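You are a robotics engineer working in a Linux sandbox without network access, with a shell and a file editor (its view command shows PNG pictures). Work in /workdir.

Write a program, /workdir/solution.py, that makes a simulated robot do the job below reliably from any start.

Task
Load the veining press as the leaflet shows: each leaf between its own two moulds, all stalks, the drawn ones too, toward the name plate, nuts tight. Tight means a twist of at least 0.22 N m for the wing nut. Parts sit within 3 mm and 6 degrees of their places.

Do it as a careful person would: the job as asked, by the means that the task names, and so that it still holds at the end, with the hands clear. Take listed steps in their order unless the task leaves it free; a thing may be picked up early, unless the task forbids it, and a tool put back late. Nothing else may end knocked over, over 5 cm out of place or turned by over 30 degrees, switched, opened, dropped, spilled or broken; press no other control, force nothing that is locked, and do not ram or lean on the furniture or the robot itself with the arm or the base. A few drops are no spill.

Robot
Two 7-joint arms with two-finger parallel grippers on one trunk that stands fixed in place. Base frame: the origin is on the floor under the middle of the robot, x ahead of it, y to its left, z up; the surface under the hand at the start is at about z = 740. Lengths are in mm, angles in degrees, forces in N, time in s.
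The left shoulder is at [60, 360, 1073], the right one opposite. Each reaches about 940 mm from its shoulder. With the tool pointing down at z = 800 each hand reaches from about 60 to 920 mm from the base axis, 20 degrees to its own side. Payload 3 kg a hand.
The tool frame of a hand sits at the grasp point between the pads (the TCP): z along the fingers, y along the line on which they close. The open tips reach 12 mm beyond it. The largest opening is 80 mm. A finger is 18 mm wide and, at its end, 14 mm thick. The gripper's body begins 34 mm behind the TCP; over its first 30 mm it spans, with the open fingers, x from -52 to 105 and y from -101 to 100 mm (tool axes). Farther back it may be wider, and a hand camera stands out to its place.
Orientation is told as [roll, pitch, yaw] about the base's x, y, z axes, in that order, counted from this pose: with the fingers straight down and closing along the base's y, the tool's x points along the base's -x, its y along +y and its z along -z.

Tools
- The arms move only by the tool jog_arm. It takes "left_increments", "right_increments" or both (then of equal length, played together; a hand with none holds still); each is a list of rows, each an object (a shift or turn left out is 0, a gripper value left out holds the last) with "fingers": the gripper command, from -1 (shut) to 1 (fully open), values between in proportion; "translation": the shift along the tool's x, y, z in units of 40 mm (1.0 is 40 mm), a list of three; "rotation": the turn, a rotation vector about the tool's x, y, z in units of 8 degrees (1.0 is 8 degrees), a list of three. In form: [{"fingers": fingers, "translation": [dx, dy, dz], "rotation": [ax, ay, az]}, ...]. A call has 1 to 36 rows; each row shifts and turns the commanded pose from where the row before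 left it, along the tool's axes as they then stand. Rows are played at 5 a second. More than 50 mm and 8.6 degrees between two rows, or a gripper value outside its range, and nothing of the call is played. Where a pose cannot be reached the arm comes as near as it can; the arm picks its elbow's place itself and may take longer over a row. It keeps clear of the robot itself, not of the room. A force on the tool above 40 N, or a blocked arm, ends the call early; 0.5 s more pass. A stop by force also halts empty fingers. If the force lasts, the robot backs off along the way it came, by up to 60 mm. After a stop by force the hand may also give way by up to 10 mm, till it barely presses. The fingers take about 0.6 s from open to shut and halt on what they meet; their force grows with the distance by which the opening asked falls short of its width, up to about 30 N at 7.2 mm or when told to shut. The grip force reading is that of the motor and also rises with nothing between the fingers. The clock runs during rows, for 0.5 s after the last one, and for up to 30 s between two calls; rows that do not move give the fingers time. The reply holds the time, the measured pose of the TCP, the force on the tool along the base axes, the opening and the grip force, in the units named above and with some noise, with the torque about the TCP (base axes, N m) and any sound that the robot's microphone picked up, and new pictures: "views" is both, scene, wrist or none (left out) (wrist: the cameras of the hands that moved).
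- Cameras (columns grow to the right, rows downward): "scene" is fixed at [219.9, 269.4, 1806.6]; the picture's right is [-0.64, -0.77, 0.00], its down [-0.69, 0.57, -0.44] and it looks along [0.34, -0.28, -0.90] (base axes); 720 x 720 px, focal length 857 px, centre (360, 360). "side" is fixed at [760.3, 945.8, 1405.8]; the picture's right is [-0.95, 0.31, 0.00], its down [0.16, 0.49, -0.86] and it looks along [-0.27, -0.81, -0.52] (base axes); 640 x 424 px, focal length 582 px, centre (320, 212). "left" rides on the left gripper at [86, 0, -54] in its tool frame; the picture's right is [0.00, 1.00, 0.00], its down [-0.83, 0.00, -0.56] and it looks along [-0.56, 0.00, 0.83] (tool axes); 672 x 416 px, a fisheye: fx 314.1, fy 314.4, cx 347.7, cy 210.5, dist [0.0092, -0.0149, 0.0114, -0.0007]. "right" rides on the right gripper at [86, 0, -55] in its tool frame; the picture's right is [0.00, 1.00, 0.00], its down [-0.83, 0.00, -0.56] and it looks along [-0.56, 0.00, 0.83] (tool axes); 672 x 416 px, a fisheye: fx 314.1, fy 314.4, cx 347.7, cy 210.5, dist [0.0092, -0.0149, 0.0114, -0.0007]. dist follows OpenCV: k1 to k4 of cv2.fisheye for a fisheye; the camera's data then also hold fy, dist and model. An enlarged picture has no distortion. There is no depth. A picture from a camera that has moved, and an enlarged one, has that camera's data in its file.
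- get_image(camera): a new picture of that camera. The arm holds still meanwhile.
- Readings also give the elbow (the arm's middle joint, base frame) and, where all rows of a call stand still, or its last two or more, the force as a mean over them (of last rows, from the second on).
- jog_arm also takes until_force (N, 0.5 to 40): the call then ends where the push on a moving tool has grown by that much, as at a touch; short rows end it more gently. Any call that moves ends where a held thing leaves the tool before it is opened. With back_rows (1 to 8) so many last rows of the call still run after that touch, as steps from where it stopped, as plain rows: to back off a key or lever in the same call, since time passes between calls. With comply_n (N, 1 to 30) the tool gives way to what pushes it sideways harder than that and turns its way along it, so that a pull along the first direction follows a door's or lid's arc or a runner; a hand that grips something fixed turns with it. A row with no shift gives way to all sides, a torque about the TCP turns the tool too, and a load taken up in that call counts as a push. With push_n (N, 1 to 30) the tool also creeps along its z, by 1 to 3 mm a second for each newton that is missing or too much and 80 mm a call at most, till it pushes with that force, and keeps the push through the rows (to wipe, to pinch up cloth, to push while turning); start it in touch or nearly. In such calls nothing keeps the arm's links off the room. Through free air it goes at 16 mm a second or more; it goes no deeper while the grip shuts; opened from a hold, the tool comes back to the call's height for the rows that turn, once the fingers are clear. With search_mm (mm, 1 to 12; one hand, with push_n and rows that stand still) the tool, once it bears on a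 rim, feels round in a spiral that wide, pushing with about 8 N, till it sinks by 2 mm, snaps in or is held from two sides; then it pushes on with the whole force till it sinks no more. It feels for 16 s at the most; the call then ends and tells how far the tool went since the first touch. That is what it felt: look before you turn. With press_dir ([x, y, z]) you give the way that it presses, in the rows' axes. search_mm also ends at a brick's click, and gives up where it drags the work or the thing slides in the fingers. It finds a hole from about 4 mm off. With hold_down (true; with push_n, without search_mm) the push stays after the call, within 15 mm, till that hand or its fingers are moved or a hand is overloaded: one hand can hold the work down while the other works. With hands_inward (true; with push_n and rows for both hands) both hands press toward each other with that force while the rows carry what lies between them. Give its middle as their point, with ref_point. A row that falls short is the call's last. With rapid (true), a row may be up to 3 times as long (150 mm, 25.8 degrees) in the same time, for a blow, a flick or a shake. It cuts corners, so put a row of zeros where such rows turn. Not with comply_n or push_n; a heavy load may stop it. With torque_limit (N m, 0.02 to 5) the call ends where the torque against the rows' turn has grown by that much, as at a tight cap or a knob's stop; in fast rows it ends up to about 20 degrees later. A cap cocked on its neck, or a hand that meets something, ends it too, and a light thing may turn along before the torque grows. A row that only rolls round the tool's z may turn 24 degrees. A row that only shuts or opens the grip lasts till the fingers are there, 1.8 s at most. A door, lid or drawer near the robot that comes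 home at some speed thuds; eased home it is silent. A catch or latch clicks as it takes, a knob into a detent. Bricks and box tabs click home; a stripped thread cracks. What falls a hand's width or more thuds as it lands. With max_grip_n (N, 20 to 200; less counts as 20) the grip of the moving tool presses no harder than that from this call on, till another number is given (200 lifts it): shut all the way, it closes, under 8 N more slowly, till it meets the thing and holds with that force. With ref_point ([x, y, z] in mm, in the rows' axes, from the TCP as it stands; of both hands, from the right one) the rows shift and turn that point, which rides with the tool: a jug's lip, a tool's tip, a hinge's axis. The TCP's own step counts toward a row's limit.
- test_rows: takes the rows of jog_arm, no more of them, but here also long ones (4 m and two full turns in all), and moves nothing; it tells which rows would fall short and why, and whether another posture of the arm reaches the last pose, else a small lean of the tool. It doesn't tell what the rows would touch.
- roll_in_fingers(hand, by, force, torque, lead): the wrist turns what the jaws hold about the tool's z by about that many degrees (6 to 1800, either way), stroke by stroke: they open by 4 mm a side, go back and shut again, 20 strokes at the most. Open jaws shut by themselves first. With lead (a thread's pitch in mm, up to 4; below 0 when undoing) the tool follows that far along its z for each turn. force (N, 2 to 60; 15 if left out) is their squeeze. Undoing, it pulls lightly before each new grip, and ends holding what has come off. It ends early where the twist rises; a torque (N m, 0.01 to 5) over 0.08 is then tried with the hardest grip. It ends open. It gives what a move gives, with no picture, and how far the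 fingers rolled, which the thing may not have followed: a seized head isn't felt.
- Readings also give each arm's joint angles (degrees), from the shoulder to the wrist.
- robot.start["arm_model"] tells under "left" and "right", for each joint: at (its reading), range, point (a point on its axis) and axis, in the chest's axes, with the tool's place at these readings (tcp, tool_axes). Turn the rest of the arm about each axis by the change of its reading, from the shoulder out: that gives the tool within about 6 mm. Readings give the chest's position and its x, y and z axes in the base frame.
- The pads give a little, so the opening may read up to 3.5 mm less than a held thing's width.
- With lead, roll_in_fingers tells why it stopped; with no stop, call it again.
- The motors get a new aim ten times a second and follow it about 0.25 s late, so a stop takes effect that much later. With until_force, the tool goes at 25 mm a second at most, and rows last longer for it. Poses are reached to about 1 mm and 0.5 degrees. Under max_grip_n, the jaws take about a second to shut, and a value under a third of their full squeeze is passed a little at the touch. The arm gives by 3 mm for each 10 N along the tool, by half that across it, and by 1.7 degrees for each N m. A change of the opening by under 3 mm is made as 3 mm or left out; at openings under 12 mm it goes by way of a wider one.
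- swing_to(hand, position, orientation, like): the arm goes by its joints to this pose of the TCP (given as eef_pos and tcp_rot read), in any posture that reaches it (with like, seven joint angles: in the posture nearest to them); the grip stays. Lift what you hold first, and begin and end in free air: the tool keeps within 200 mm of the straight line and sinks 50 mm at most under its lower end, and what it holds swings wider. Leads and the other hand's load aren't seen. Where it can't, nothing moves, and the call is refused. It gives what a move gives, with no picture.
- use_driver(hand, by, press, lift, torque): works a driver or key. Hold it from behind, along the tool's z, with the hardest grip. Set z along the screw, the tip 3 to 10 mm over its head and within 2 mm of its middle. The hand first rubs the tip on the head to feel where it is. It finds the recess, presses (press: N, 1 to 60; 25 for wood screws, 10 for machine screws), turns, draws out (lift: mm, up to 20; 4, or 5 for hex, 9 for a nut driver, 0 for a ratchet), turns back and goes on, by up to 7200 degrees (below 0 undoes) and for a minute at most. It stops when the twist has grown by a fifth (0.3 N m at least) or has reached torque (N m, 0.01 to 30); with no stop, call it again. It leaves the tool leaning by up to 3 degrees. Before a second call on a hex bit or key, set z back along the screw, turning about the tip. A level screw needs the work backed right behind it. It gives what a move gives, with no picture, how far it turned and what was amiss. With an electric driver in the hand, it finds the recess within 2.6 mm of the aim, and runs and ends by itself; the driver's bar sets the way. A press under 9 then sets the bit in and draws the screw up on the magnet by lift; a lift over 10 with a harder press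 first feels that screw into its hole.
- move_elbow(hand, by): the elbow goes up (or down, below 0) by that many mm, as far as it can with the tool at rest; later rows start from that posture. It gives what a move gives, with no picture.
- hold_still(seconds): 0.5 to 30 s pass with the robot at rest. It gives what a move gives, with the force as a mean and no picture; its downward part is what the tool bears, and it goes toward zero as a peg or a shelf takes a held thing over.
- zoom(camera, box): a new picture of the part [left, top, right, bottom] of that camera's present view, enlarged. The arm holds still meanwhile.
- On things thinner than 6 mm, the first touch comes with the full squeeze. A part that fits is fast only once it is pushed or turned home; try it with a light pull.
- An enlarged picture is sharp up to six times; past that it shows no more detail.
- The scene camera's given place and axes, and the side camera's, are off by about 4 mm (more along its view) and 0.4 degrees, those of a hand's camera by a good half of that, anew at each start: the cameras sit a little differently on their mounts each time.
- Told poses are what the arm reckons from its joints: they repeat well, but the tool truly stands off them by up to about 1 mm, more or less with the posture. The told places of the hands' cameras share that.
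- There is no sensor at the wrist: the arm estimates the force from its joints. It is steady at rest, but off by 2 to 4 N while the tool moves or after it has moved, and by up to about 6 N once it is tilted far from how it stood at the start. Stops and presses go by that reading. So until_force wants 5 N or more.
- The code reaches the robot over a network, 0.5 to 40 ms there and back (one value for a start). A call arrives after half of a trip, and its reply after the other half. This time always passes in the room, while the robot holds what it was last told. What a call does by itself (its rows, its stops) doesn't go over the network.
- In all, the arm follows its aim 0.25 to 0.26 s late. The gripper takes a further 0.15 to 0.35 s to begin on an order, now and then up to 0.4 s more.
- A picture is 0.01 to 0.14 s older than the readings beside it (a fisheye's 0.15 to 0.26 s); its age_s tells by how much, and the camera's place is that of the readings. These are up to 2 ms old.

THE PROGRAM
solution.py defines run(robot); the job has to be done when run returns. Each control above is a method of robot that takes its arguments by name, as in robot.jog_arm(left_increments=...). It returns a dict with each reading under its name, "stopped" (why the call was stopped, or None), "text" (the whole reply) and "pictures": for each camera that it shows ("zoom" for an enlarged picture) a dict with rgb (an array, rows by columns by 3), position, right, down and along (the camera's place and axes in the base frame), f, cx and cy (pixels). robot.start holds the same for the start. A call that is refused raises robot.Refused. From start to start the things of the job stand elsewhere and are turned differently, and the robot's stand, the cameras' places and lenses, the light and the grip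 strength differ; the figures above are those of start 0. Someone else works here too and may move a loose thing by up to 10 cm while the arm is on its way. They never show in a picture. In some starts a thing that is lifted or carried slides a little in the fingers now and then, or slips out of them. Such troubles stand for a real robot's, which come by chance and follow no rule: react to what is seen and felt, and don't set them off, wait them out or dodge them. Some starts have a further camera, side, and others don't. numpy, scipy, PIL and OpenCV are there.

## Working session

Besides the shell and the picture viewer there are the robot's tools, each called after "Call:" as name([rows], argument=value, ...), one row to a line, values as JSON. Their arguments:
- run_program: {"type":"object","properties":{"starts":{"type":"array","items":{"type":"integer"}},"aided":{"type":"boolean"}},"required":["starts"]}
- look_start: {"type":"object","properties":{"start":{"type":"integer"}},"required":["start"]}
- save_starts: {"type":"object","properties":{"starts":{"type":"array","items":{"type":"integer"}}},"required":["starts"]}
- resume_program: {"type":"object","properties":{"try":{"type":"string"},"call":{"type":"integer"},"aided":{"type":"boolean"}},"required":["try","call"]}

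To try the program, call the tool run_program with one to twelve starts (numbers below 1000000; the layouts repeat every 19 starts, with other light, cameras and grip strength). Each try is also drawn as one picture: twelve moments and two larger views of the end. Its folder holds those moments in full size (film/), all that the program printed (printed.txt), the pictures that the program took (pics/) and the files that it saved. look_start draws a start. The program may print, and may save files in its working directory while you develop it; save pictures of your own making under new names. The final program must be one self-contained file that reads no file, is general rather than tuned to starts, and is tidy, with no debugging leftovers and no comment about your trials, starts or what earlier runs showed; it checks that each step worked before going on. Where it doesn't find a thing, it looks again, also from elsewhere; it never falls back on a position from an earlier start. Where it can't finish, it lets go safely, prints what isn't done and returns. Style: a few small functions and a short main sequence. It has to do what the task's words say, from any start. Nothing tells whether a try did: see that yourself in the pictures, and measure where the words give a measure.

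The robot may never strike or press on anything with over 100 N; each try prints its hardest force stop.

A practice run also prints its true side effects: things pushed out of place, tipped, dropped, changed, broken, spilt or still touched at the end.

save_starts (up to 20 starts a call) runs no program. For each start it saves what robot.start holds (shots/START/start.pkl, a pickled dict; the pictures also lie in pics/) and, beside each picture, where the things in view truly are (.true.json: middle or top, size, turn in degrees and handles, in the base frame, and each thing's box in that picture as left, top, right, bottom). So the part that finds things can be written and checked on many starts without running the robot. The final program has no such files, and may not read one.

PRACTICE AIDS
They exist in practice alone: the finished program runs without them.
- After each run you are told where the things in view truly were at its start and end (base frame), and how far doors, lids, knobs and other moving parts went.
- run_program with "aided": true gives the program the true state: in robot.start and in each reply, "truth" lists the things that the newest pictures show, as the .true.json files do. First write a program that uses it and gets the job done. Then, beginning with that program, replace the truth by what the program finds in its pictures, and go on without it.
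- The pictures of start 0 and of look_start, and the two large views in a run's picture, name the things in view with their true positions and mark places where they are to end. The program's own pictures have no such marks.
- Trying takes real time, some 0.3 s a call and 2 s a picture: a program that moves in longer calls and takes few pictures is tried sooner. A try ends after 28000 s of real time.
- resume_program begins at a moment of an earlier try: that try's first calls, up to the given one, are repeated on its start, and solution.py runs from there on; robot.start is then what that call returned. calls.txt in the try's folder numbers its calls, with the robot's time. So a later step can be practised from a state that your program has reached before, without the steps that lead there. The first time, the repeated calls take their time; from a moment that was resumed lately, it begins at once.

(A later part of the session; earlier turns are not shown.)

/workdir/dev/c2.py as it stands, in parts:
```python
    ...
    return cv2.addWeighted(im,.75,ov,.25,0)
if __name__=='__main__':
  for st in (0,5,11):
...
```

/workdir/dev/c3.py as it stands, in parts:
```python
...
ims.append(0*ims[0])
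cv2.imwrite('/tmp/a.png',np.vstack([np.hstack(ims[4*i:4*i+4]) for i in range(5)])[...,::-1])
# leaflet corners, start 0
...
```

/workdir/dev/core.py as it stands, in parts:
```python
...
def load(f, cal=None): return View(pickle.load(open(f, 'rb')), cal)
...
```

```bash
cd /workdir; cat > dev/vm.py <<'E'
import sys,pickle,cv2,numpy as np
def montage(ims,out,cols,w,labels=None):
    rows=(len(ims)+cols-1)//cols; hs=[int(w*i.shape[0]/i.shape[1]) for i in ims]; h=max(hs)
    M=np.zeros((h*rows,w*cols,3),np.uint8)
    for k,i in enumerate(ims):
        i=cv2.resize(np.clip(i,0,255).astype(np.uint8),(w,hs[k]),interpolation=cv2.INTER_AREA)
        if i.ndim==2: i=np.dstack([i]*3)
        if labels: cv2.putText(i,str(labels[k]),(2,12),0,.42,(255,0,255),1,cv2.LINE_AA)
        M[h*(k//cols):h*(k//cols)+hs[k],w*(k%cols):w*(k%cols+1)]=i
    cv2.imwrite(out,M[...,::-1])
if __name__=='__main__':
    V=pickle.load(open(sys.argv[1],'rb'))['views']; idx=eval(sys.argv[2])
    montage([cv2.imdecode(V[i]['pic']['rgb'],1) for i in idx],'/tmp/a.png',int(sys.argv[3]),int(sys.argv[4]),list(idx))
E
python3 dev/vm.py runs/019_start20/views.pkl "range(0,24)" 6 300
```

```text
(no output)
```

View /tmp/a.png

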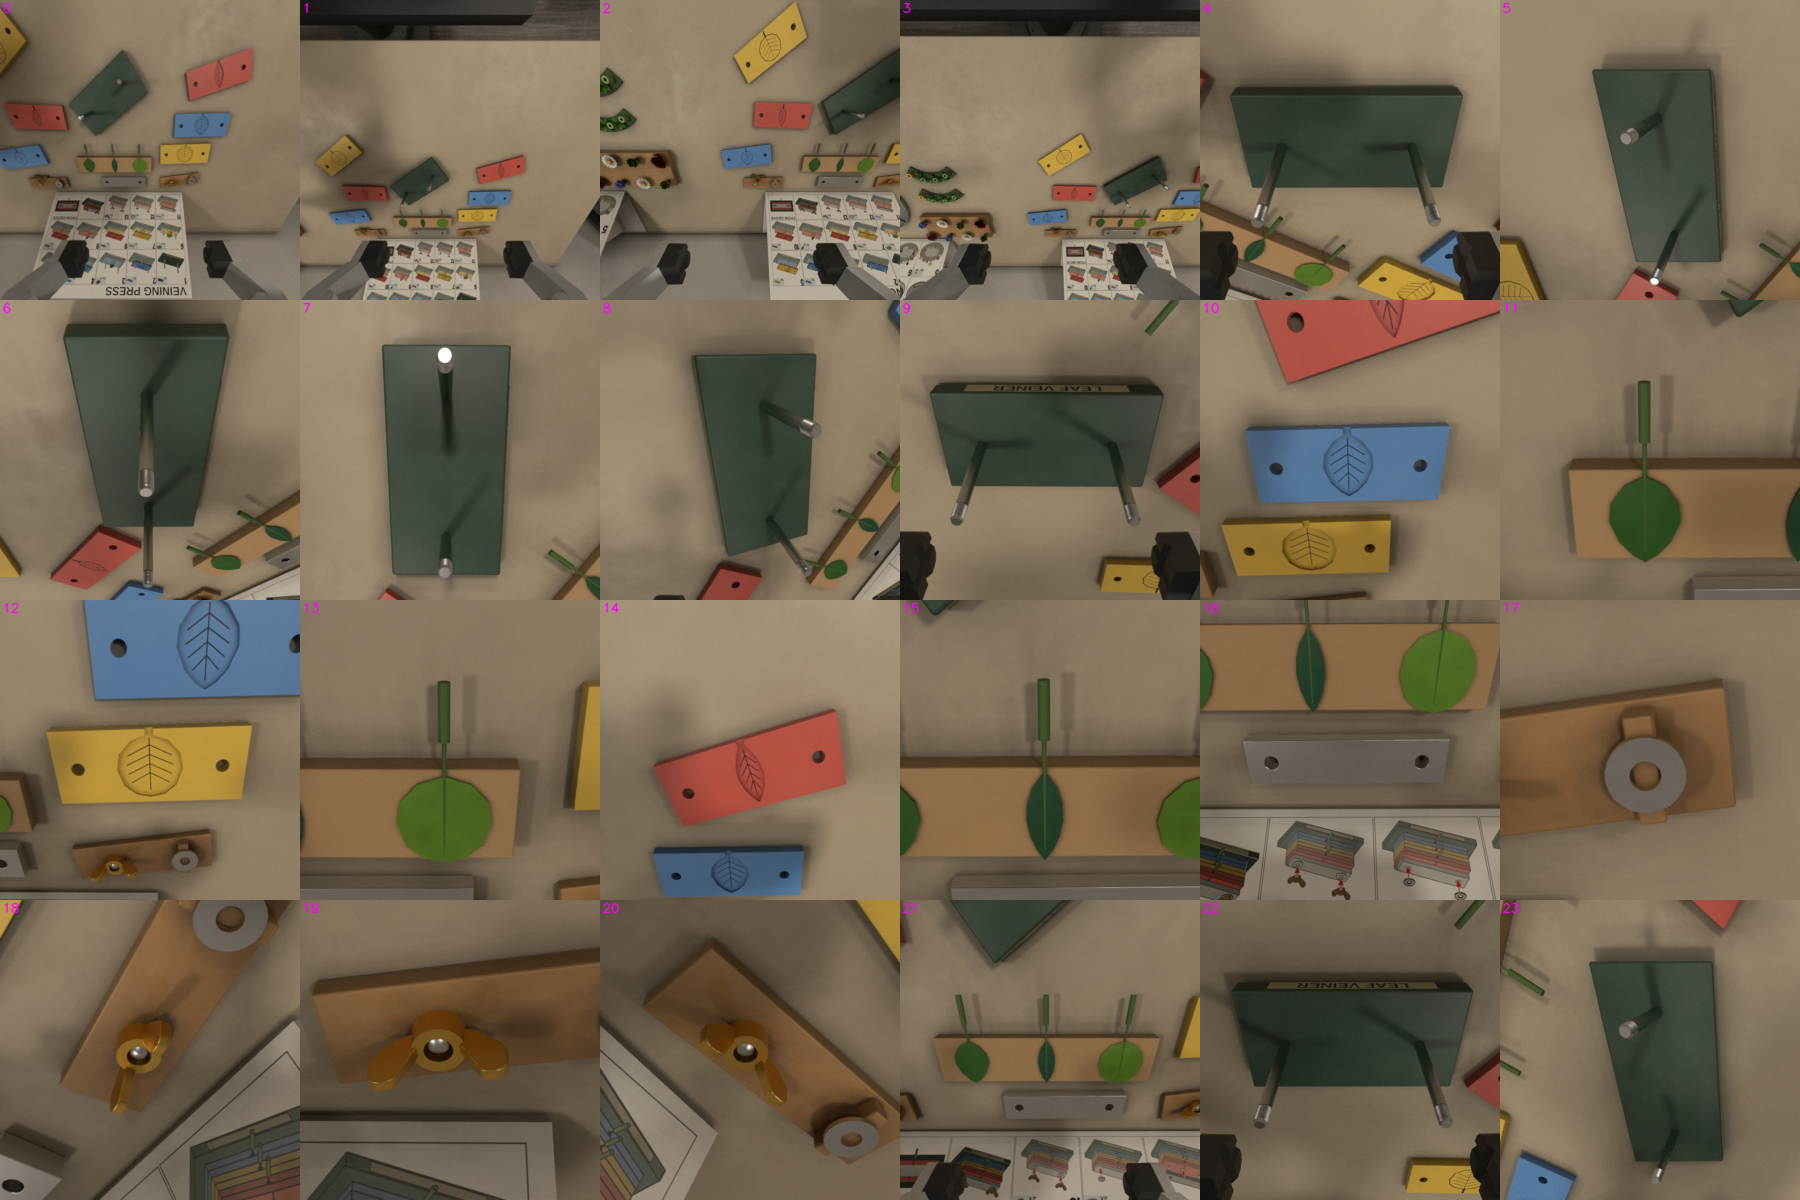

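Call:
run_program(starts=[21,22,25,26,27,28,30,32,33,34,36,38], aided=true)

```text
start 21: the program ran to its end; ended at 94 s after 76 calls; force stops 0; side effects: none; picture: runs/020_start21/film.png
truly, at the start (base frame, mm): veining press base middle [500.0, 162.0, 789.0], turned -6.0 degrees; blue lower mould middle [641.0, 365.0, 745.0], turned -89.0 degrees; wired rose leaf middle [773.0, 54.0, 755.0], turned -86.0 degrees; blue upper mould middle [778.0, -69.0, 745.0], turned -84.0 degrees; yellow lower mould middle [782.0, 357.0, 745.0], turned -81.0 degrees; wired round leaf middle [764.0, 202.0, 755.0], turned -86.0 degrees; yellow upper mould middle [527.0, -26.0, 745.0], turned -101.0 degrees; red lower mould middle [547.0, 317.0, 745.0], turned -85.0 degrees; wired willow leaf middle [768.0, 128.0, 755.0], turned -86.0 degrees; red upper mould middle [649.0, -65.0, 745.0], turned -103.0 degrees; press bar middle [684.0, 129.0, 746.0], turned -90.0 degrees; washer middle [867.0, 343.0, 757.0], turned -91.0 degrees; washer middle [856.0, -46.0, 757.0], turned -86.0 degrees; wing nut middle [842.0, 282.0, 750.0], turned -96.0 degrees; wing nut middle [861.0, -107.0, 759.0], turned -86.0 degrees; cork block middle [786.0, 129.0, 747.0], turned -86.0 degrees
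truly, at the end (base frame, mm): veining press base middle [500.0, 162.0, 789.0], turned -6.0 degrees; blue lower mould middle [641.0, 365.0, 745.0], turned -89.0 degrees; wired rose leaf middle [773.0, 54.0, 755.0], turned -86.0 degrees; blue upper mould middle [778.0, -69.0, 745.0], turned -84.0 degrees; yellow lower mould middle [782.0, 357.0, 745.0], turned -81.0 degrees; wired round leaf middle [764.0, 202.0, 755.0], turned -86.0 degrees; yellow upper mould middle [527.0, -26.0, 745.0], turned -101.0 degrees; red lower mould middle [547.0, 317.0, 745.0], turned -85.0 degrees; wired willow leaf middle [768.0, 128.0, 755.0], turned -86.0 degrees; red upper mould middle [649.0, -65.0, 745.0], turned -103.0 degrees; press bar middle [684.0, 129.0, 746.0], turned -90.0 degrees; washer middle [867.0, 343.0, 757.0], turned -91.0 degrees; washer middle [856.0, -46.0, 757.0], turned -86.0 degrees; wing nut middle [842.0, 282.0, 750.0], turned -96.0 degrees; wing nut middle [861.0, -107.0, 759.0], turned -86.0 degrees; wreath arc middle [605.0, -495.0, 751.0], turned 0.0 degrees

start 22: the program ran to its end; ended at 95 s after 76 calls; force stops 0; side effects: none; picture: runs/020_start22/film.png
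truly, at the start (base frame, mm): veining press base middle [511.0, 146.0, 789.0], turned 117.0 degrees; blue lower mould middle [627.0, 342.0, 745.0], turned -74.0 degrees; wired rose leaf middle [675.0, 42.0, 755.0], turned -81.0 degrees; blue upper mould middle [728.0, -106.0, 745.0], turned -87.0 degrees; yellow lower mould middle [746.0, 350.0, 745.0], turned -84.0 degrees; wired round leaf middle [653.0, 188.0, 755.0], turned -81.0 degrees; yellow upper mould middle [514.0, -91.0, 745.0], turned -69.0 degrees; red lower mould middle [492.0, 355.0, 745.0], turned -74.0 degrees; wired willow leaf middle [664.0, 115.0, 755.0], turned -81.0 degrees; red upper mould middle [634.0, -83.0, 745.0], turned -91.0 degrees; press bar middle [811.0, 174.0, 746.0], turned -93.0 degrees; washer middle [816.0, 366.0, 757.0], turned -90.0 degrees; washer middle [816.0, -34.0, 757.0], turned -90.0 degrees; wing nut middle [816.0, 305.0, 759.0], turned -90.0 degrees; wing nut middle [803.0, -93.0, 754.0], turned 44.0 degrees; red rose pick middle [727.0, -377.0, 769.0], turned -90.0 degrees
truly, at the end (base frame, mm): veining press base middle [511.0, 146.0, 789.0], turned 117.0 degrees; blue lower mould middle [627.0, 342.0, 745.0], turned -74.0 degrees; wired rose leaf middle [675.0, 42.0, 755.0], turned -81.0 degrees; blue upper mould middle [728.0, -106.0, 745.0], turned -87.0 degrees; yellow lower mould middle [746.0, 350.0, 745.0], turned -84.0 degrees; wired round leaf middle [653.0, 188.0, 755.0], turned -81.0 degrees; yellow upper mould middle [514.0, -91.0, 745.0], turned -69.0 degrees; red lower mould middle [492.0, 355.0, 745.0], turned -74.0 degrees; wired willow leaf middle [664.0, 115.0, 755.0], turned -81.0 degrees; red upper mould middle [634.0, -83.0, 745.0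], turned -91.0 degrees; press bar middle [811.0, 174.0, 746.0], turned -93.0 degrees; washer middle [816.0, 366.0, 757.0], turned -90.0 degrees; washer middle [816.0, -34.0, 757.0], turned -90.0 degrees; wing nut middle [816.0, 305.0, 759.0], turned -90.0 degrees; wing nut middle [803.0, -93.0, 754.0], turned 44.0 degrees; wreath arc middle [555.0, -495.0, 751.0], turned 0.0 degrees

start 25: the program ran to its end; ended at 96 s after 76 calls; force stops 0; side effects: none; picture: runs/020_start25/film.png
truly, at the start (base frame, mm): veining press base middle [545.0, 110.0, 789.0], turned 109.0 degrees; blue lower mould middle [509.0, 326.0, 745.0], turned -83.0 degrees; wired rose leaf middle [708.0, 13.0, 755.0], turned -85.0 degrees; blue upper mould middle [680.0, -119.0, 745.0], turned -102.0 degrees; yellow lower mould middle [683.0, 305.0, 745.0], turned -93.0 degrees; wired round leaf middle [695.0, 160.0, 755.0], turned -85.0 degrees; yellow upper mould middle [407.0, -149.0, 745.0], turned -114.0 degrees; red lower mould middle [389.0, 208.0, 745.0], turned -103.0 degrees; wired willow leaf middle [702.0, 86.0, 755.0], turned -85.0 degrees; red upper mould middle [563.0, -165.0, 745.0], turned -65.0 degrees; press bar middle [509.0, -24.0, 746.0], turned 175.0 degrees; washer middle [760.0, 355.0, 757.0], turned -88.0 degrees; washer middle [766.0, -84.0, 757.0], turned -90.0 degrees; wing nut middle [761.0, 294.0, 759.0], turned -88.0 degrees; wing nut middle [766.0, -145.0, 759.0], turned -90.0 degrees; red rose pick middle [677.0, -427.0, 769.0], turned -90.0 degrees
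truly, at the end (base frame, mm): veining press base middle [545.0, 110.0, 789.0], turned 109.0 degrees; blue lower mould middle [509.0, 326.0, 745.0], turned -83.0 degrees; wired rose leaf middle [708.0, 13.0, 755.0], turned -85.0 degrees; blue upper mould middle [680.0, -119.0, 745.0], turned -102.0 degrees; yellow lower mould middle [683.0, 305.0, 745.0], turned -93.0 degrees; wired round leaf middle [695.0, 160.0, 755.0], turned -85.0 degrees; yellow upper mould middle [407.0, -149.0, 745.0], turned -114.0 degrees; red lower mould middle [389.0, 208.0, 745.0], turned -103.0 degrees; wired willow leaf middle [702.0, 86.0, 755.0], turned -85.0 degrees; red upper mould middle [563.0, -165.0, 745.0], turned -65.0 degrees; press bar middle [509.0, -24.0, 746.0], turned 175.0 degrees; washer middle [760.0, 355.0, 757.0], turned -88.0 degrees; washer middle [766.0, -84.0, 757.0], turned -90.0 degrees; wing nut middle [761.0, 294.0, 759.0], turned -88.0 degrees; wing nut middle [766.0, -145.0, 759.0], turned -90.0 degrees; wreath arc middle [505.0, -545.0, 751.0], turned 0.0 degrees

start 26: the program ran to its end; ended at 97 s after 76 calls; force stops 0; side effects: none; picture: runs/020_start26/film.png
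truly, at the start (base frame, mm): veining press base middle [508.0, 131.0, 789.0], turned -108.0 degrees; blue lower mould middle [605.0, 353.0, 745.0], turned -82.0 degrees; wired rose leaf middle [659.0, 77.0, 755.0], turned -92.0 degrees; blue upper mould middle [683.0, -132.0, 745.0], turned -75.0 degrees; yellow lower mould middle [693.0, 378.0, 745.0], turned 85.0 degrees; wired round leaf middle [664.0, 225.0, 755.0], turned -92.0 degrees; yellow upper mould middle [495.0, -56.0, 745.0], turned -106.0 degrees; red lower mould middle [491.0, 368.0, 745.0], turned -82.0 degrees; wired willow leaf middle [661.0, 151.0, 755.0], turned -92.0 degrees; red upper mould middle [591.0, -118.0, 745.0], turned -92.0 degrees; press bar middle [768.0, 130.0, 746.0], turned -90.0 degrees; washer middle [766.0, 366.0, 757.0], turned -90.0 degrees; washer middle [766.0, -34.0, 757.0], turned -90.0 degrees; wing nut middle [766.0, 305.0, 759.0], turned -90.0 degrees; wing nut middle [764.0, -81.0, 756.0], turned -103.0 degrees; cork block middle [679.0, 151.0, 747.0], turned -92.0 degrees
truly, at the end (base frame, mm): veining press base middle [508.0, 131.0, 789.0], turned -108.0 degrees; blue lower mould middle [605.0, 353.0, 745.0], turned -82.0 degrees; wired rose leaf middle [659.0, 77.0, 755.0], turned -92.0 degrees; blue upper mould middle [683.0, -132.0, 745.0], turned -75.0 degrees; yellow lower mould middle [693.0, 378.0, 745.0], turned 85.0 degrees; wired round leaf middle [664.0, 225.0, 755.0], turned -92.0 degrees; yellow upper mould middle [495.0, -56.0, 745.0], turned -106.0 degrees; red lower mould middle [491.0, 368.0, 745.0], turned -82.0 degrees; wired willow leaf middle [661.0, 151.0, 755.0], turned -92.0 degrees; red upper mould middle [591.0, -118.0,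 745.0], turned -92.0 degrees; press bar middle [768.0, 130.0, 746.0], turned -90.0 degrees; washer middle [766.0, 366.0, 757.0], turned -90.0 degrees; washer middle [766.0, -34.0, 757.0], turned -90.0 degrees; wing nut middle [766.0, 305.0, 759.0], turned -90.0 degrees; wing nut middle [764.0, -81.0, 756.0], turned -103.0 degrees; wreath arc middle [505.0, -495.0, 751.0], turned 0.0 degrees

start 27: the program ran to its end; ended at 97 s after 76 calls; force stops 0; side effects: none; picture: runs/020_start27/film.png
truly, at the start (base frame, mm): veining press base middle [510.0, 120.0, 789.0], turned -7.0 degrees; blue lower mould middle [577.0, 391.0, 745.0], turned -112.0 degrees; wired rose leaf middle [663.0, 58.0, 755.0], turned -99.0 degrees; blue upper mould middle [693.0, -152.0, 745.0], turned -83.0 degrees; yellow lower mould middle [686.0, 390.0, 745.0], turned -83.0 degrees; wired round leaf middle [686.0, 205.0, 755.0], turned -99.0 degrees; yellow upper mould middle [437.0, -58.0, 745.0], turned -72.0 degrees; red lower mould middle [450.0, 348.0, 745.0], turned 88.0 degrees; wired willow leaf middle [674.0, 132.0, 755.0], turned -99.0 degrees; red upper mould middle [590.0, -127.0, 745.0], turned -76.0 degrees; press bar middle [765.0, 160.0, 746.0], turned -90.0 degrees; washer middle [766.0, 366.0, 757.0], turned -90.0 degrees; washer middle [766.0, -34.0, 757.0], turned -90.0 degrees; wing nut middle [761.0, 285.0, 754.0], turned 138.0 degrees; wing nut middle [766.0, -95.0, 759.0], turned -90.0 degrees; red rose pick middle [677.0, -377.0, 769.0], turned -90.0 degrees
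truly, at the end (base frame, mm): veining press base middle [510.0, 120.0, 789.0], turned -7.0 degrees; blue lower mould middle [577.0, 391.0, 745.0], turned -112.0 degrees; wired rose leaf middle [663.0, 58.0, 755.0], turned -99.0 degrees; blue upper mould middle [693.0, -152.0, 745.0], turned -83.0 degrees; yellow lower mould middle [686.0, 390.0, 745.0], turned -83.0 degrees; wired round leaf middle [686.0, 205.0, 755.0], turned -99.0 degrees; yellow upper mould middle [437.0, -58.0, 745.0], turned -72.0 degrees; red lower mould middle [450.0, 348.0, 745.0], turned 88.0 degrees; wired willow leaf middle [674.0, 132.0, 755.0], turned -99.0 degrees; red upper mould middle [590.0, -127.0, 745.0], turned -76.0 degrees; press bar middle [765.0, 160.0, 746.0], turned -90.0 degrees; washer middle [766.0, 366.0, 757.0], turned -90.0 degrees; washer middle [766.0, -34.0, 757.0], turned -90.0 degrees; wing nut middle [761.0, 285.0, 754.0], turned 138.0 degrees; wing nut middle [766.0, -95.0, 759.0], turned -90.0 degrees; wreath arc middle [505.0, -495.0, 751.0], turned 0.0 degrees

start 28: the program ran to its end; ended at 98 s after 76 calls; force stops 0; side effects: none; picture: runs/020_start28/film.png
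truly, at the start (base frame, mm): veining press base middle [533.0, 173.0, 789.0], turned -137.0 degrees; blue lower mould middle [636.0, 401.0, 745.0], turned -78.0 degrees; wired rose leaf middle [697.0, 73.0, 755.0], turned -93.0 degrees; blue upper mould middle [727.0, -121.0, 745.0], turned 100.0 degrees; yellow lower mould middle [727.0, 358.0, 745.0], turned -95.0 degrees; wired round leaf middle [704.0, 221.0, 755.0], turned -93.0 degrees; yellow upper mould middle [524.0, -11.0, 745.0], turned -85.0 degrees; red lower mould middle [520.0, 368.0, 745.0], turned -115.0 degrees; wired willow leaf middle [700.0, 147.0, 755.0], turned -93.0 degrees; red upper mould middle [624.0, -58.0, 745.0], turned -79.0 degrees; press bar middle [812.0, 115.0, 746.0], turned -93.0 degrees; washer middle [814.0, 306.0, 757.0], turned -89.0 degrees; washer middle [816.0, -34.0, 757.0], turned -90.0 degrees; wing nut middle [815.0, 245.0, 759.0], turned -89.0 degrees; wing nut middle [799.0, -115.0, 753.0], turned -42.0 degrees; red rose pick middle [727.0, -377.0, 769.0], turned -90.0 degrees
truly, at the end (base frame, mm): veining press base middle [533.0, 173.0, 789.0], turned -137.0 degrees; blue lower mould middle [636.0, 401.0, 745.0], turned -78.0 degrees; wired rose leaf middle [697.0, 73.0, 755.0], turned -93.0 degrees; blue upper mould middle [727.0, -121.0, 745.0], turned 100.0 degrees; yellow lower mould middle [727.0, 358.0, 745.0], turned -95.0 degrees; wired round leaf middle [704.0, 221.0, 755.0], turned -93.0 degrees; yellow upper mould middle [524.0, -11.0, 745.0], turned -85.0 degrees; red lower mould middle [520.0, 368.0, 745.0], turned -115.0 degrees; wired willow leaf middle [700.0, 147.0, 755.0], turned -93.0 degrees; red upper mould middle [624.0, -58.0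, 745.0], turned -79.0 degrees; press bar middle [812.0, 115.0, 746.0], turned -93.0 degrees; washer middle [814.0, 306.0, 757.0], turned -89.0 degrees; washer middle [816.0, -34.0, 757.0], turned -90.0 degrees; wing nut middle [815.0, 245.0, 759.0], turned -89.0 degrees; wing nut middle [799.0, -115.0, 753.0], turned -42.0 degrees; wreath arc middle [555.0, -495.0, 751.0], turned 0.0 degrees

start 30: the program ran to its end; ended at 106 s after 78 calls; force stops 0; side effects: none; picture: runs/020_start30/film.png
truly, at the start (base frame, mm): veining press base middle [382.0, 96.0, 789.0], turned -168.0 degrees; blue lower mould middle [568.0, 345.0, 745.0], turned -83.0 degrees; wired rose leaf middle [681.0, 11.0, 755.0], turned -89.0 degrees; blue upper mould middle [692.0, -152.0, 745.0], turned -82.0 degrees; yellow lower mould middle [667.0, 357.0, 745.0], turned -91.0 degrees; wired round leaf middle [677.0, 159.0, 755.0], turned -89.0 degrees; yellow upper mould middle [462.0, -116.0, 745.0], turned -118.0 degrees; red lower mould middle [470.0, 271.0, 745.0], turned -82.0 degrees; wired willow leaf middle [679.0, 85.0, 755.0], turned -89.0 degrees; red upper mould middle [579.0, -28.0, 745.0], turned -102.0 degrees; press bar middle [760.0, 53.0, 746.0], turned -86.0 degrees; washer middle [746.0, 394.0, 757.0], turned -91.0 degrees; washer middle [766.0, -84.0, 757.0], turned -90.0 degrees; wing nut middle [745.0, 333.0, 759.0], turned -91.0 degrees; wing nut middle [766.0, -145.0, 759.0], turned -90.0 degrees; red rose pick middle [677.0, -427.0, 769.0], turned -90.0 degrees
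truly, at the end (base frame, mm): veining press base middle [382.0, 96.0, 789.0], turned -168.0 degrees; blue lower mould middle [568.0, 345.0, 745.0], turned -83.0 degrees; wired rose leaf middle [681.0, 11.0, 755.0], turned -89.0 degrees; blue upper mould middle [692.0, -152.0, 745.0], turned -82.0 degrees; yellow lower mould middle [667.0, 357.0, 745.0], turned -91.0 degrees; wired round leaf middle [677.0, 159.0, 755.0], turned -89.0 degrees; yellow upper mould middle [462.0, -116.0, 745.0], turned -118.0 degrees; red lower mould middle [470.0, 271.0, 745.0], turned -82.0 degrees; wired willow leaf middle [679.0, 85.0, 755.0], turned -89.0 degrees; red upper mould middle [579.0, -28.0, 745.0], turned -102.0 degrees; press bar middle [760.0, 53.0, 746.0], turned -86.0 degrees; washer middle [746.0, 394.0, 757.0], turned -91.0 degrees; washer middle [766.0, -84.0, 757.0], turned -90.0 degrees; wing nut middle [745.0, 333.0, 759.0], turned -91.0 degrees; wing nut middle [766.0, -145.0, 759.0], turned -90.0 degrees; wreath arc middle [505.0, -545.0, 751.0], turned 0.0 degrees

start 32: the program ran to its end; ended at 97 s after 76 calls; force stops 0; side effects: none; picture: runs/020_start32/film.png
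truly, at the start (base frame, mm): veining press base middle [575.0, 67.0, 789.0], turned 67.0 degrees; blue lower mould middle [661.0, 300.0, 745.0], turned -121.0 degrees; wired rose leaf middle [716.0, -19.0, 755.0], turned -105.0 degrees; blue upper mould middle [776.0, -159.0, 745.0], turned -92.0 degrees; yellow lower mould middle [780.0, 347.0, 745.0], turned -91.0 degrees; wired round leaf middle [754.0, 124.0, 755.0], turned -105.0 degrees; yellow upper mould middle [586.0, -149.0, 745.0], turned -74.0 degrees; red lower mould middle [548.0, 293.0, 745.0], turned -83.0 degrees; wired willow leaf middle [735.0, 52.0, 755.0], turned -105.0 degrees; red upper mould middle [699.0, -148.0, 745.0], turned -88.0 degrees; press bar middle [857.0, 80.0, 746.0], turned -87.0 degrees; washer middle [856.0, 373.0, 757.0], turned -84.0 degrees; washer middle [860.0, -152.0, 757.0], turned -98.0 degrees; wing nut middle [863.0, 312.0, 759.0], turned -84.0 degrees; wing nut middle [852.0, -213.0, 759.0], turned -98.0 degrees; cork block middle [753.0, 48.0, 747.0], turned -105.0 degrees
truly, at the end (base frame, mm): veining press base middle [575.0, 67.0, 789.0], turned 67.0 degrees; blue lower mould middle [661.0, 300.0, 745.0], turned -121.0 degrees; wired rose leaf middle [716.0, -19.0, 755.0], turned -105.0 degrees; blue upper mould middle [776.0, -159.0, 745.0], turned -92.0 degrees; yellow lower mould middle [780.0, 347.0, 745.0], turned -91.0 degrees; wired round leaf middle [754.0, 124.0, 755.0], turned -105.0 degrees; yellow upper mould middle [586.0, -149.0, 745.0], turned -74.0 degrees; red lower mould middle [548.0, 293.0, 745.0], turned -83.0 degrees; wired willow leaf middle [735.0, 52.0, 755.0], turned -105.0 degrees; red upper mould middle [699.0, -148.0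, 745.0], turned -88.0 degrees; press bar middle [857.0, 80.0, 746.0], turned -87.0 degrees; washer middle [856.0, 373.0, 757.0], turned -84.0 degrees; washer middle [860.0, -152.0, 757.0], turned -98.0 degrees; wing nut middle [863.0, 312.0, 759.0], turned -84.0 degrees; wing nut middle [852.0, -213.0, 759.0], turned -98.0 degrees; wreath arc middle [605.0, -545.0, 751.0], turned 0.0 degrees

start 33: the program ran to its end; ended at 97 s after 76 calls; force stops 0; side effects: none; picture: runs/020_start33/film.png
truly, at the start (base frame, mm): veining press base middle [540.0, -7.0, 789.0], turned 71.0 degrees; blue lower mould middle [584.0, 268.0, 745.0], turned -97.0 degrees; wired rose leaf middle [680.0, -44.0, 755.0], turned -90.0 degrees; blue upper mould middle [669.0, -164.0, 745.0], turned -95.0 degrees; yellow lower mould middle [682.0, 251.0, 745.0], turned -88.0 degrees; wired round leaf middle [680.0, 104.0, 755.0], turned -90.0 degrees; yellow upper mould middle [463.0, -194.0, 745.0], turned -76.0 degrees; red lower mould middle [419.0, 250.0, 745.0], turned -58.0 degrees; wired willow leaf middle [680.0, 30.0, 755.0], turned -90.0 degrees; red upper mould middle [563.0, -233.0, 745.0], turned -91.0 degrees; press bar middle [762.0, 37.0, 746.0], turned -92.0 degrees; washer middle [760.0, 285.0, 757.0], turned -87.0 degrees; washer middle [757.0, -150.0, 757.0], turned -91.0 degrees; wing nut middle [763.0, 224.0, 759.0], turned -87.0 degrees; wing nut middle [744.0, -214.0, 754.0], turned 83.0 degrees; cork block middle [698.0, 30.0, 747.0], turned -90.0 degrees
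truly, at the end (base frame, mm): veining press base middle [540.0, -7.0, 789.0], turned 71.0 degrees; blue lower mould middle [584.0, 268.0, 745.0], turned -97.0 degrees; wired rose leaf middle [680.0, -44.0, 755.0], turned -90.0 degrees; blue upper mould middle [669.0, -164.0, 745.0], turned -95.0 degrees; yellow lower mould middle [682.0, 251.0, 745.0], turned -88.0 degrees; wired round leaf middle [680.0, 104.0, 755.0], turned -90.0 degrees; yellow upper mould middle [463.0, -194.0, 745.0], turned -76.0 degrees; red lower mould middle [419.0, 250.0, 745.0], turned -58.0 degrees; wired willow leaf middle [680.0, 30.0, 755.0], turned -90.0 degrees; red upper mould middle [563.0, -233.0, 745.0], turned -91.0 degrees; press bar middle [762.0, 37.0, 746.0], turned -92.0 degrees; washer middle [760.0, 285.0, 757.0], turned -87.0 degrees; washer middle [757.0, -150.0, 757.0], turned -91.0 degrees; wing nut middle [763.0, 224.0, 759.0], turned -87.0 degrees; wing nut middle [744.0, -214.0, 754.0], turned 83.0 degrees; wreath arc middle [505.0, -595.0, 751.0], turned 0.0 degrees

start 34: the program ran to its end; ended at 109 s after 78 calls; force stops 0; side effects: none; picture: runs/020_start34/film.png
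truly, at the start (base frame, mm): veining press base middle [393.0, 113.0, 789.0], turned -169.0 degrees; blue lower mould middle [570.0, 210.0, 745.0], turned -100.0 degrees; wired rose leaf middle [675.0, 17.0, 755.0], turned -91.0 degrees; blue upper mould middle [682.0, -189.0, 745.0], turned -90.0 degrees; yellow lower mould middle [682.0, 333.0, 745.0], turned -90.0 degrees; wired round leaf middle [678.0, 165.0, 755.0], turned -91.0 degrees; yellow upper mould middle [485.0, -160.0, 745.0], turned -84.0 degrees; red lower mould middle [429.0, 320.0, 745.0], turned -99.0 degrees; wired willow leaf middle [676.0, 91.0, 755.0], turned -91.0 degrees; red upper mould middle [598.0, -128.0, 745.0], turned -96.0 degrees; press bar middle [760.0, 85.0, 746.0], turned -96.0 degrees; washer middle [765.0, 301.0, 757.0], turned -91.0 degrees; washer middle [754.0, -96.0, 757.0], turned -93.0 degrees; wing nut middle [752.0, 264.0, 753.0], turned 161.0 degrees; wing nut middle [751.0, -157.0, 759.0], turned -93.0 degrees; cork block middle [694.0, 91.0, 747.0], turned -91.0 degrees
truly, at the end (base frame, mm): veining press base middle [393.0, 113.0, 789.0], turned -169.0 degrees; blue lower mould middle [570.0, 210.0, 745.0], turned -100.0 degrees; wired rose leaf middle [675.0, 17.0, 755.0], turned -91.0 degrees; blue upper mould middle [682.0, -189.0, 745.0], turned -90.0 degrees; yellow lower mould middle [682.0, 333.0, 745.0], turned -90.0 degrees; wired round leaf middle [678.0, 165.0, 755.0], turned -91.0 degrees; yellow upper mould middle [485.0, -160.0, 745.0], turned -84.0 degrees; red lower mould middle [429.0, 320.0, 745.0], turned -99.0 degrees; wired willow leaf middle [676.0, 91.0, 755.0], turned -91.0 degrees; red upper mould middle [598.0, -128.0,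 745.0], turned -96.0 degrees; press bar middle [760.0, 85.0, 746.0], turned -96.0 degrees; washer middle [765.0, 301.0, 757.0], turned -91.0 degrees; washer middle [754.0, -96.0, 757.0], turned -93.0 degrees; wing nut middle [752.0, 264.0, 753.0], turned 161.0 degrees; wing nut middle [751.0, -157.0, 759.0], turned -93.0 degrees; wreath arc middle [505.0, -545.0, 751.0], turned 0.0 degrees

start 36: the program ran to its end; ended at 94 s after 76 calls; force stops 0; side effects: none; picture: runs/020_start36/film.png
truly, at the start (base frame, mm): veining press base middle [508.0, 44.0, 789.0], turned -143.0 degrees; blue lower mould middle [651.0, 305.0, 745.0], turned -100.0 degrees; wired rose leaf middle [695.0, 25.0, 755.0], turned -80.0 degrees; blue upper mould middle [735.0, -174.0, 745.0], turned -105.0 degrees; yellow lower mould middle [736.0, 317.0, 745.0], turned -89.0 degrees; wired round leaf middle [670.0, 170.0, 755.0], turned -80.0 degrees; yellow upper mould middle [547.0, -152.0, 745.0], turned -94.0 degrees; red lower mould middle [420.0, 267.0, 745.0], turned -68.0 degrees; wired willow leaf middle [683.0, 98.0, 755.0], turned -80.0 degrees; red upper mould middle [637.0, -154.0, 745.0], turned -98.0 degrees; press bar middle [813.0, 113.0, 746.0], turned -86.0 degrees; washer middle [804.0, 309.0, 757.0], turned -88.0 degrees; washer middle [816.0, -84.0, 757.0], turned -90.0 degrees; wing nut middle [808.0, 264.0, 755.0], turned 83.0 degrees; wing nut middle [816.0, -145.0, 759.0], turned -90.0 degrees; red rose pick middle [727.0, -427.0, 769.0], turned -90.0 degrees
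truly, at the end (base frame, mm): veining press base middle [508.0, 44.0, 789.0], turned -143.0 degrees; blue lower mould middle [651.0, 305.0, 745.0], turned -100.0 degrees; wired rose leaf middle [695.0, 25.0, 755.0], turned -80.0 degrees; blue upper mould middle [735.0, -174.0, 745.0], turned -105.0 degrees; yellow lower mould middle [736.0, 317.0, 745.0], turned -89.0 degrees; wired round leaf middle [670.0, 170.0, 755.0], turned -80.0 degrees; yellow upper mould middle [547.0, -152.0, 745.0], turned -94.0 degrees; red lower mould middle [420.0, 267.0, 745.0], turned -68.0 degrees; wired willow leaf middle [683.0, 98.0, 755.0], turned -80.0 degrees; red upper mould middle [637.0, -154.0, 745.0], turned -98.0 degrees; press bar middle [813.0, 113.0, 746.0], turned -86.0 degrees; washer middle [804.0, 309.0, 757.0], turned -88.0 degrees; washer middle [816.0, -84.0, 757.0], turned -90.0 degrees; wing nut middle [808.0, 264.0, 755.0], turned 83.0 degrees; wing nut middle [816.0, -145.0, 759.0], turned -90.0 degrees; wreath arc middle [555.0, -545.0, 751.0], turned 0.0 degrees

start 38: the program ran to its end; ended at 97 s after 76 calls; force stops 0; side effects: none; picture: runs/020_start38/film.png
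truly, at the start (base frame, mm): veining press base middle [546.0, 26.0, 789.0], turned 16.0 degrees; blue lower mould middle [617.0, 183.0, 745.0], turned -91.0 degrees; wired rose leaf middle [703.0, -50.0, 755.0], turned -94.0 degrees; blue upper mould middle [718.0, -238.0, 745.0], turned -92.0 degrees; yellow lower mould middle [724.0, 222.0, 745.0], turned 89.0 degrees; wired round leaf middle [713.0, 98.0, 755.0], turned -94.0 degrees; yellow upper mould middle [542.0, -169.0, 745.0], turned -89.0 degrees; red lower mould middle [534.0, 273.0, 745.0], turned -94.0 degrees; wired willow leaf middle [708.0, 24.0, 755.0], turned -94.0 degrees; red upper mould middle [639.0, -199.0, 745.0], turned -94.0 degrees; press bar middle [814.0, -20.0, 746.0], turned -89.0 degrees; washer middle [798.0, 283.0, 757.0], turned -95.0 degrees; washer middle [808.0, -161.0, 757.0], turned -100.0 degrees; wing nut middle [793.0, 222.0, 759.0], turned -95.0 degrees; wing nut middle [798.0, -221.0, 759.0], turned -100.0 degrees; cork block middle [726.0, 23.0, 747.0], turned -94.0 degrees
truly, at the end (base frame, mm): veining press base middle [546.0, 26.0, 789.0], turned 16.0 degrees; blue lower mould middle [617.0, 183.0, 745.0], turned -91.0 degrees; wired rose leaf middle [703.0, -50.0, 755.0], turned -94.0 degrees; blue upper mould middle [718.0, -238.0, 745.0], turned -92.0 degrees; yellow lower mould middle [724.0, 222.0, 745.0], turned 89.0 degrees; wired round leaf middle [713.0, 98.0, 755.0], turned -94.0 degrees; yellow upper mould middle [542.0, -169.0, 745.0], turned -89.0 degrees; red lower mould middle [534.0, 273.0, 745.0], turned -94.0 degrees; wired willow leaf middle [708.0, 24.0, 755.0], turned -94.0 degrees; red upper mould middle [639.0, -199.0, 745.0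], turned -94.0 degrees; press bar middle [814.0, -20.0, 746.0], turned -89.0 degrees; washer middle [798.0, 283.0, 757.0], turned -95.0 degrees; washer middle [808.0, -161.0, 757.0], turned -100.0 degrees; wing nut middle [793.0, 222.0, 759.0], turned -95.0 degrees; wing nut middle [798.0, -221.0, 759.0], turned -100.0 degrees; wreath arc middle [555.0, -595.0, 751.0], turned 0.0 degrees
```

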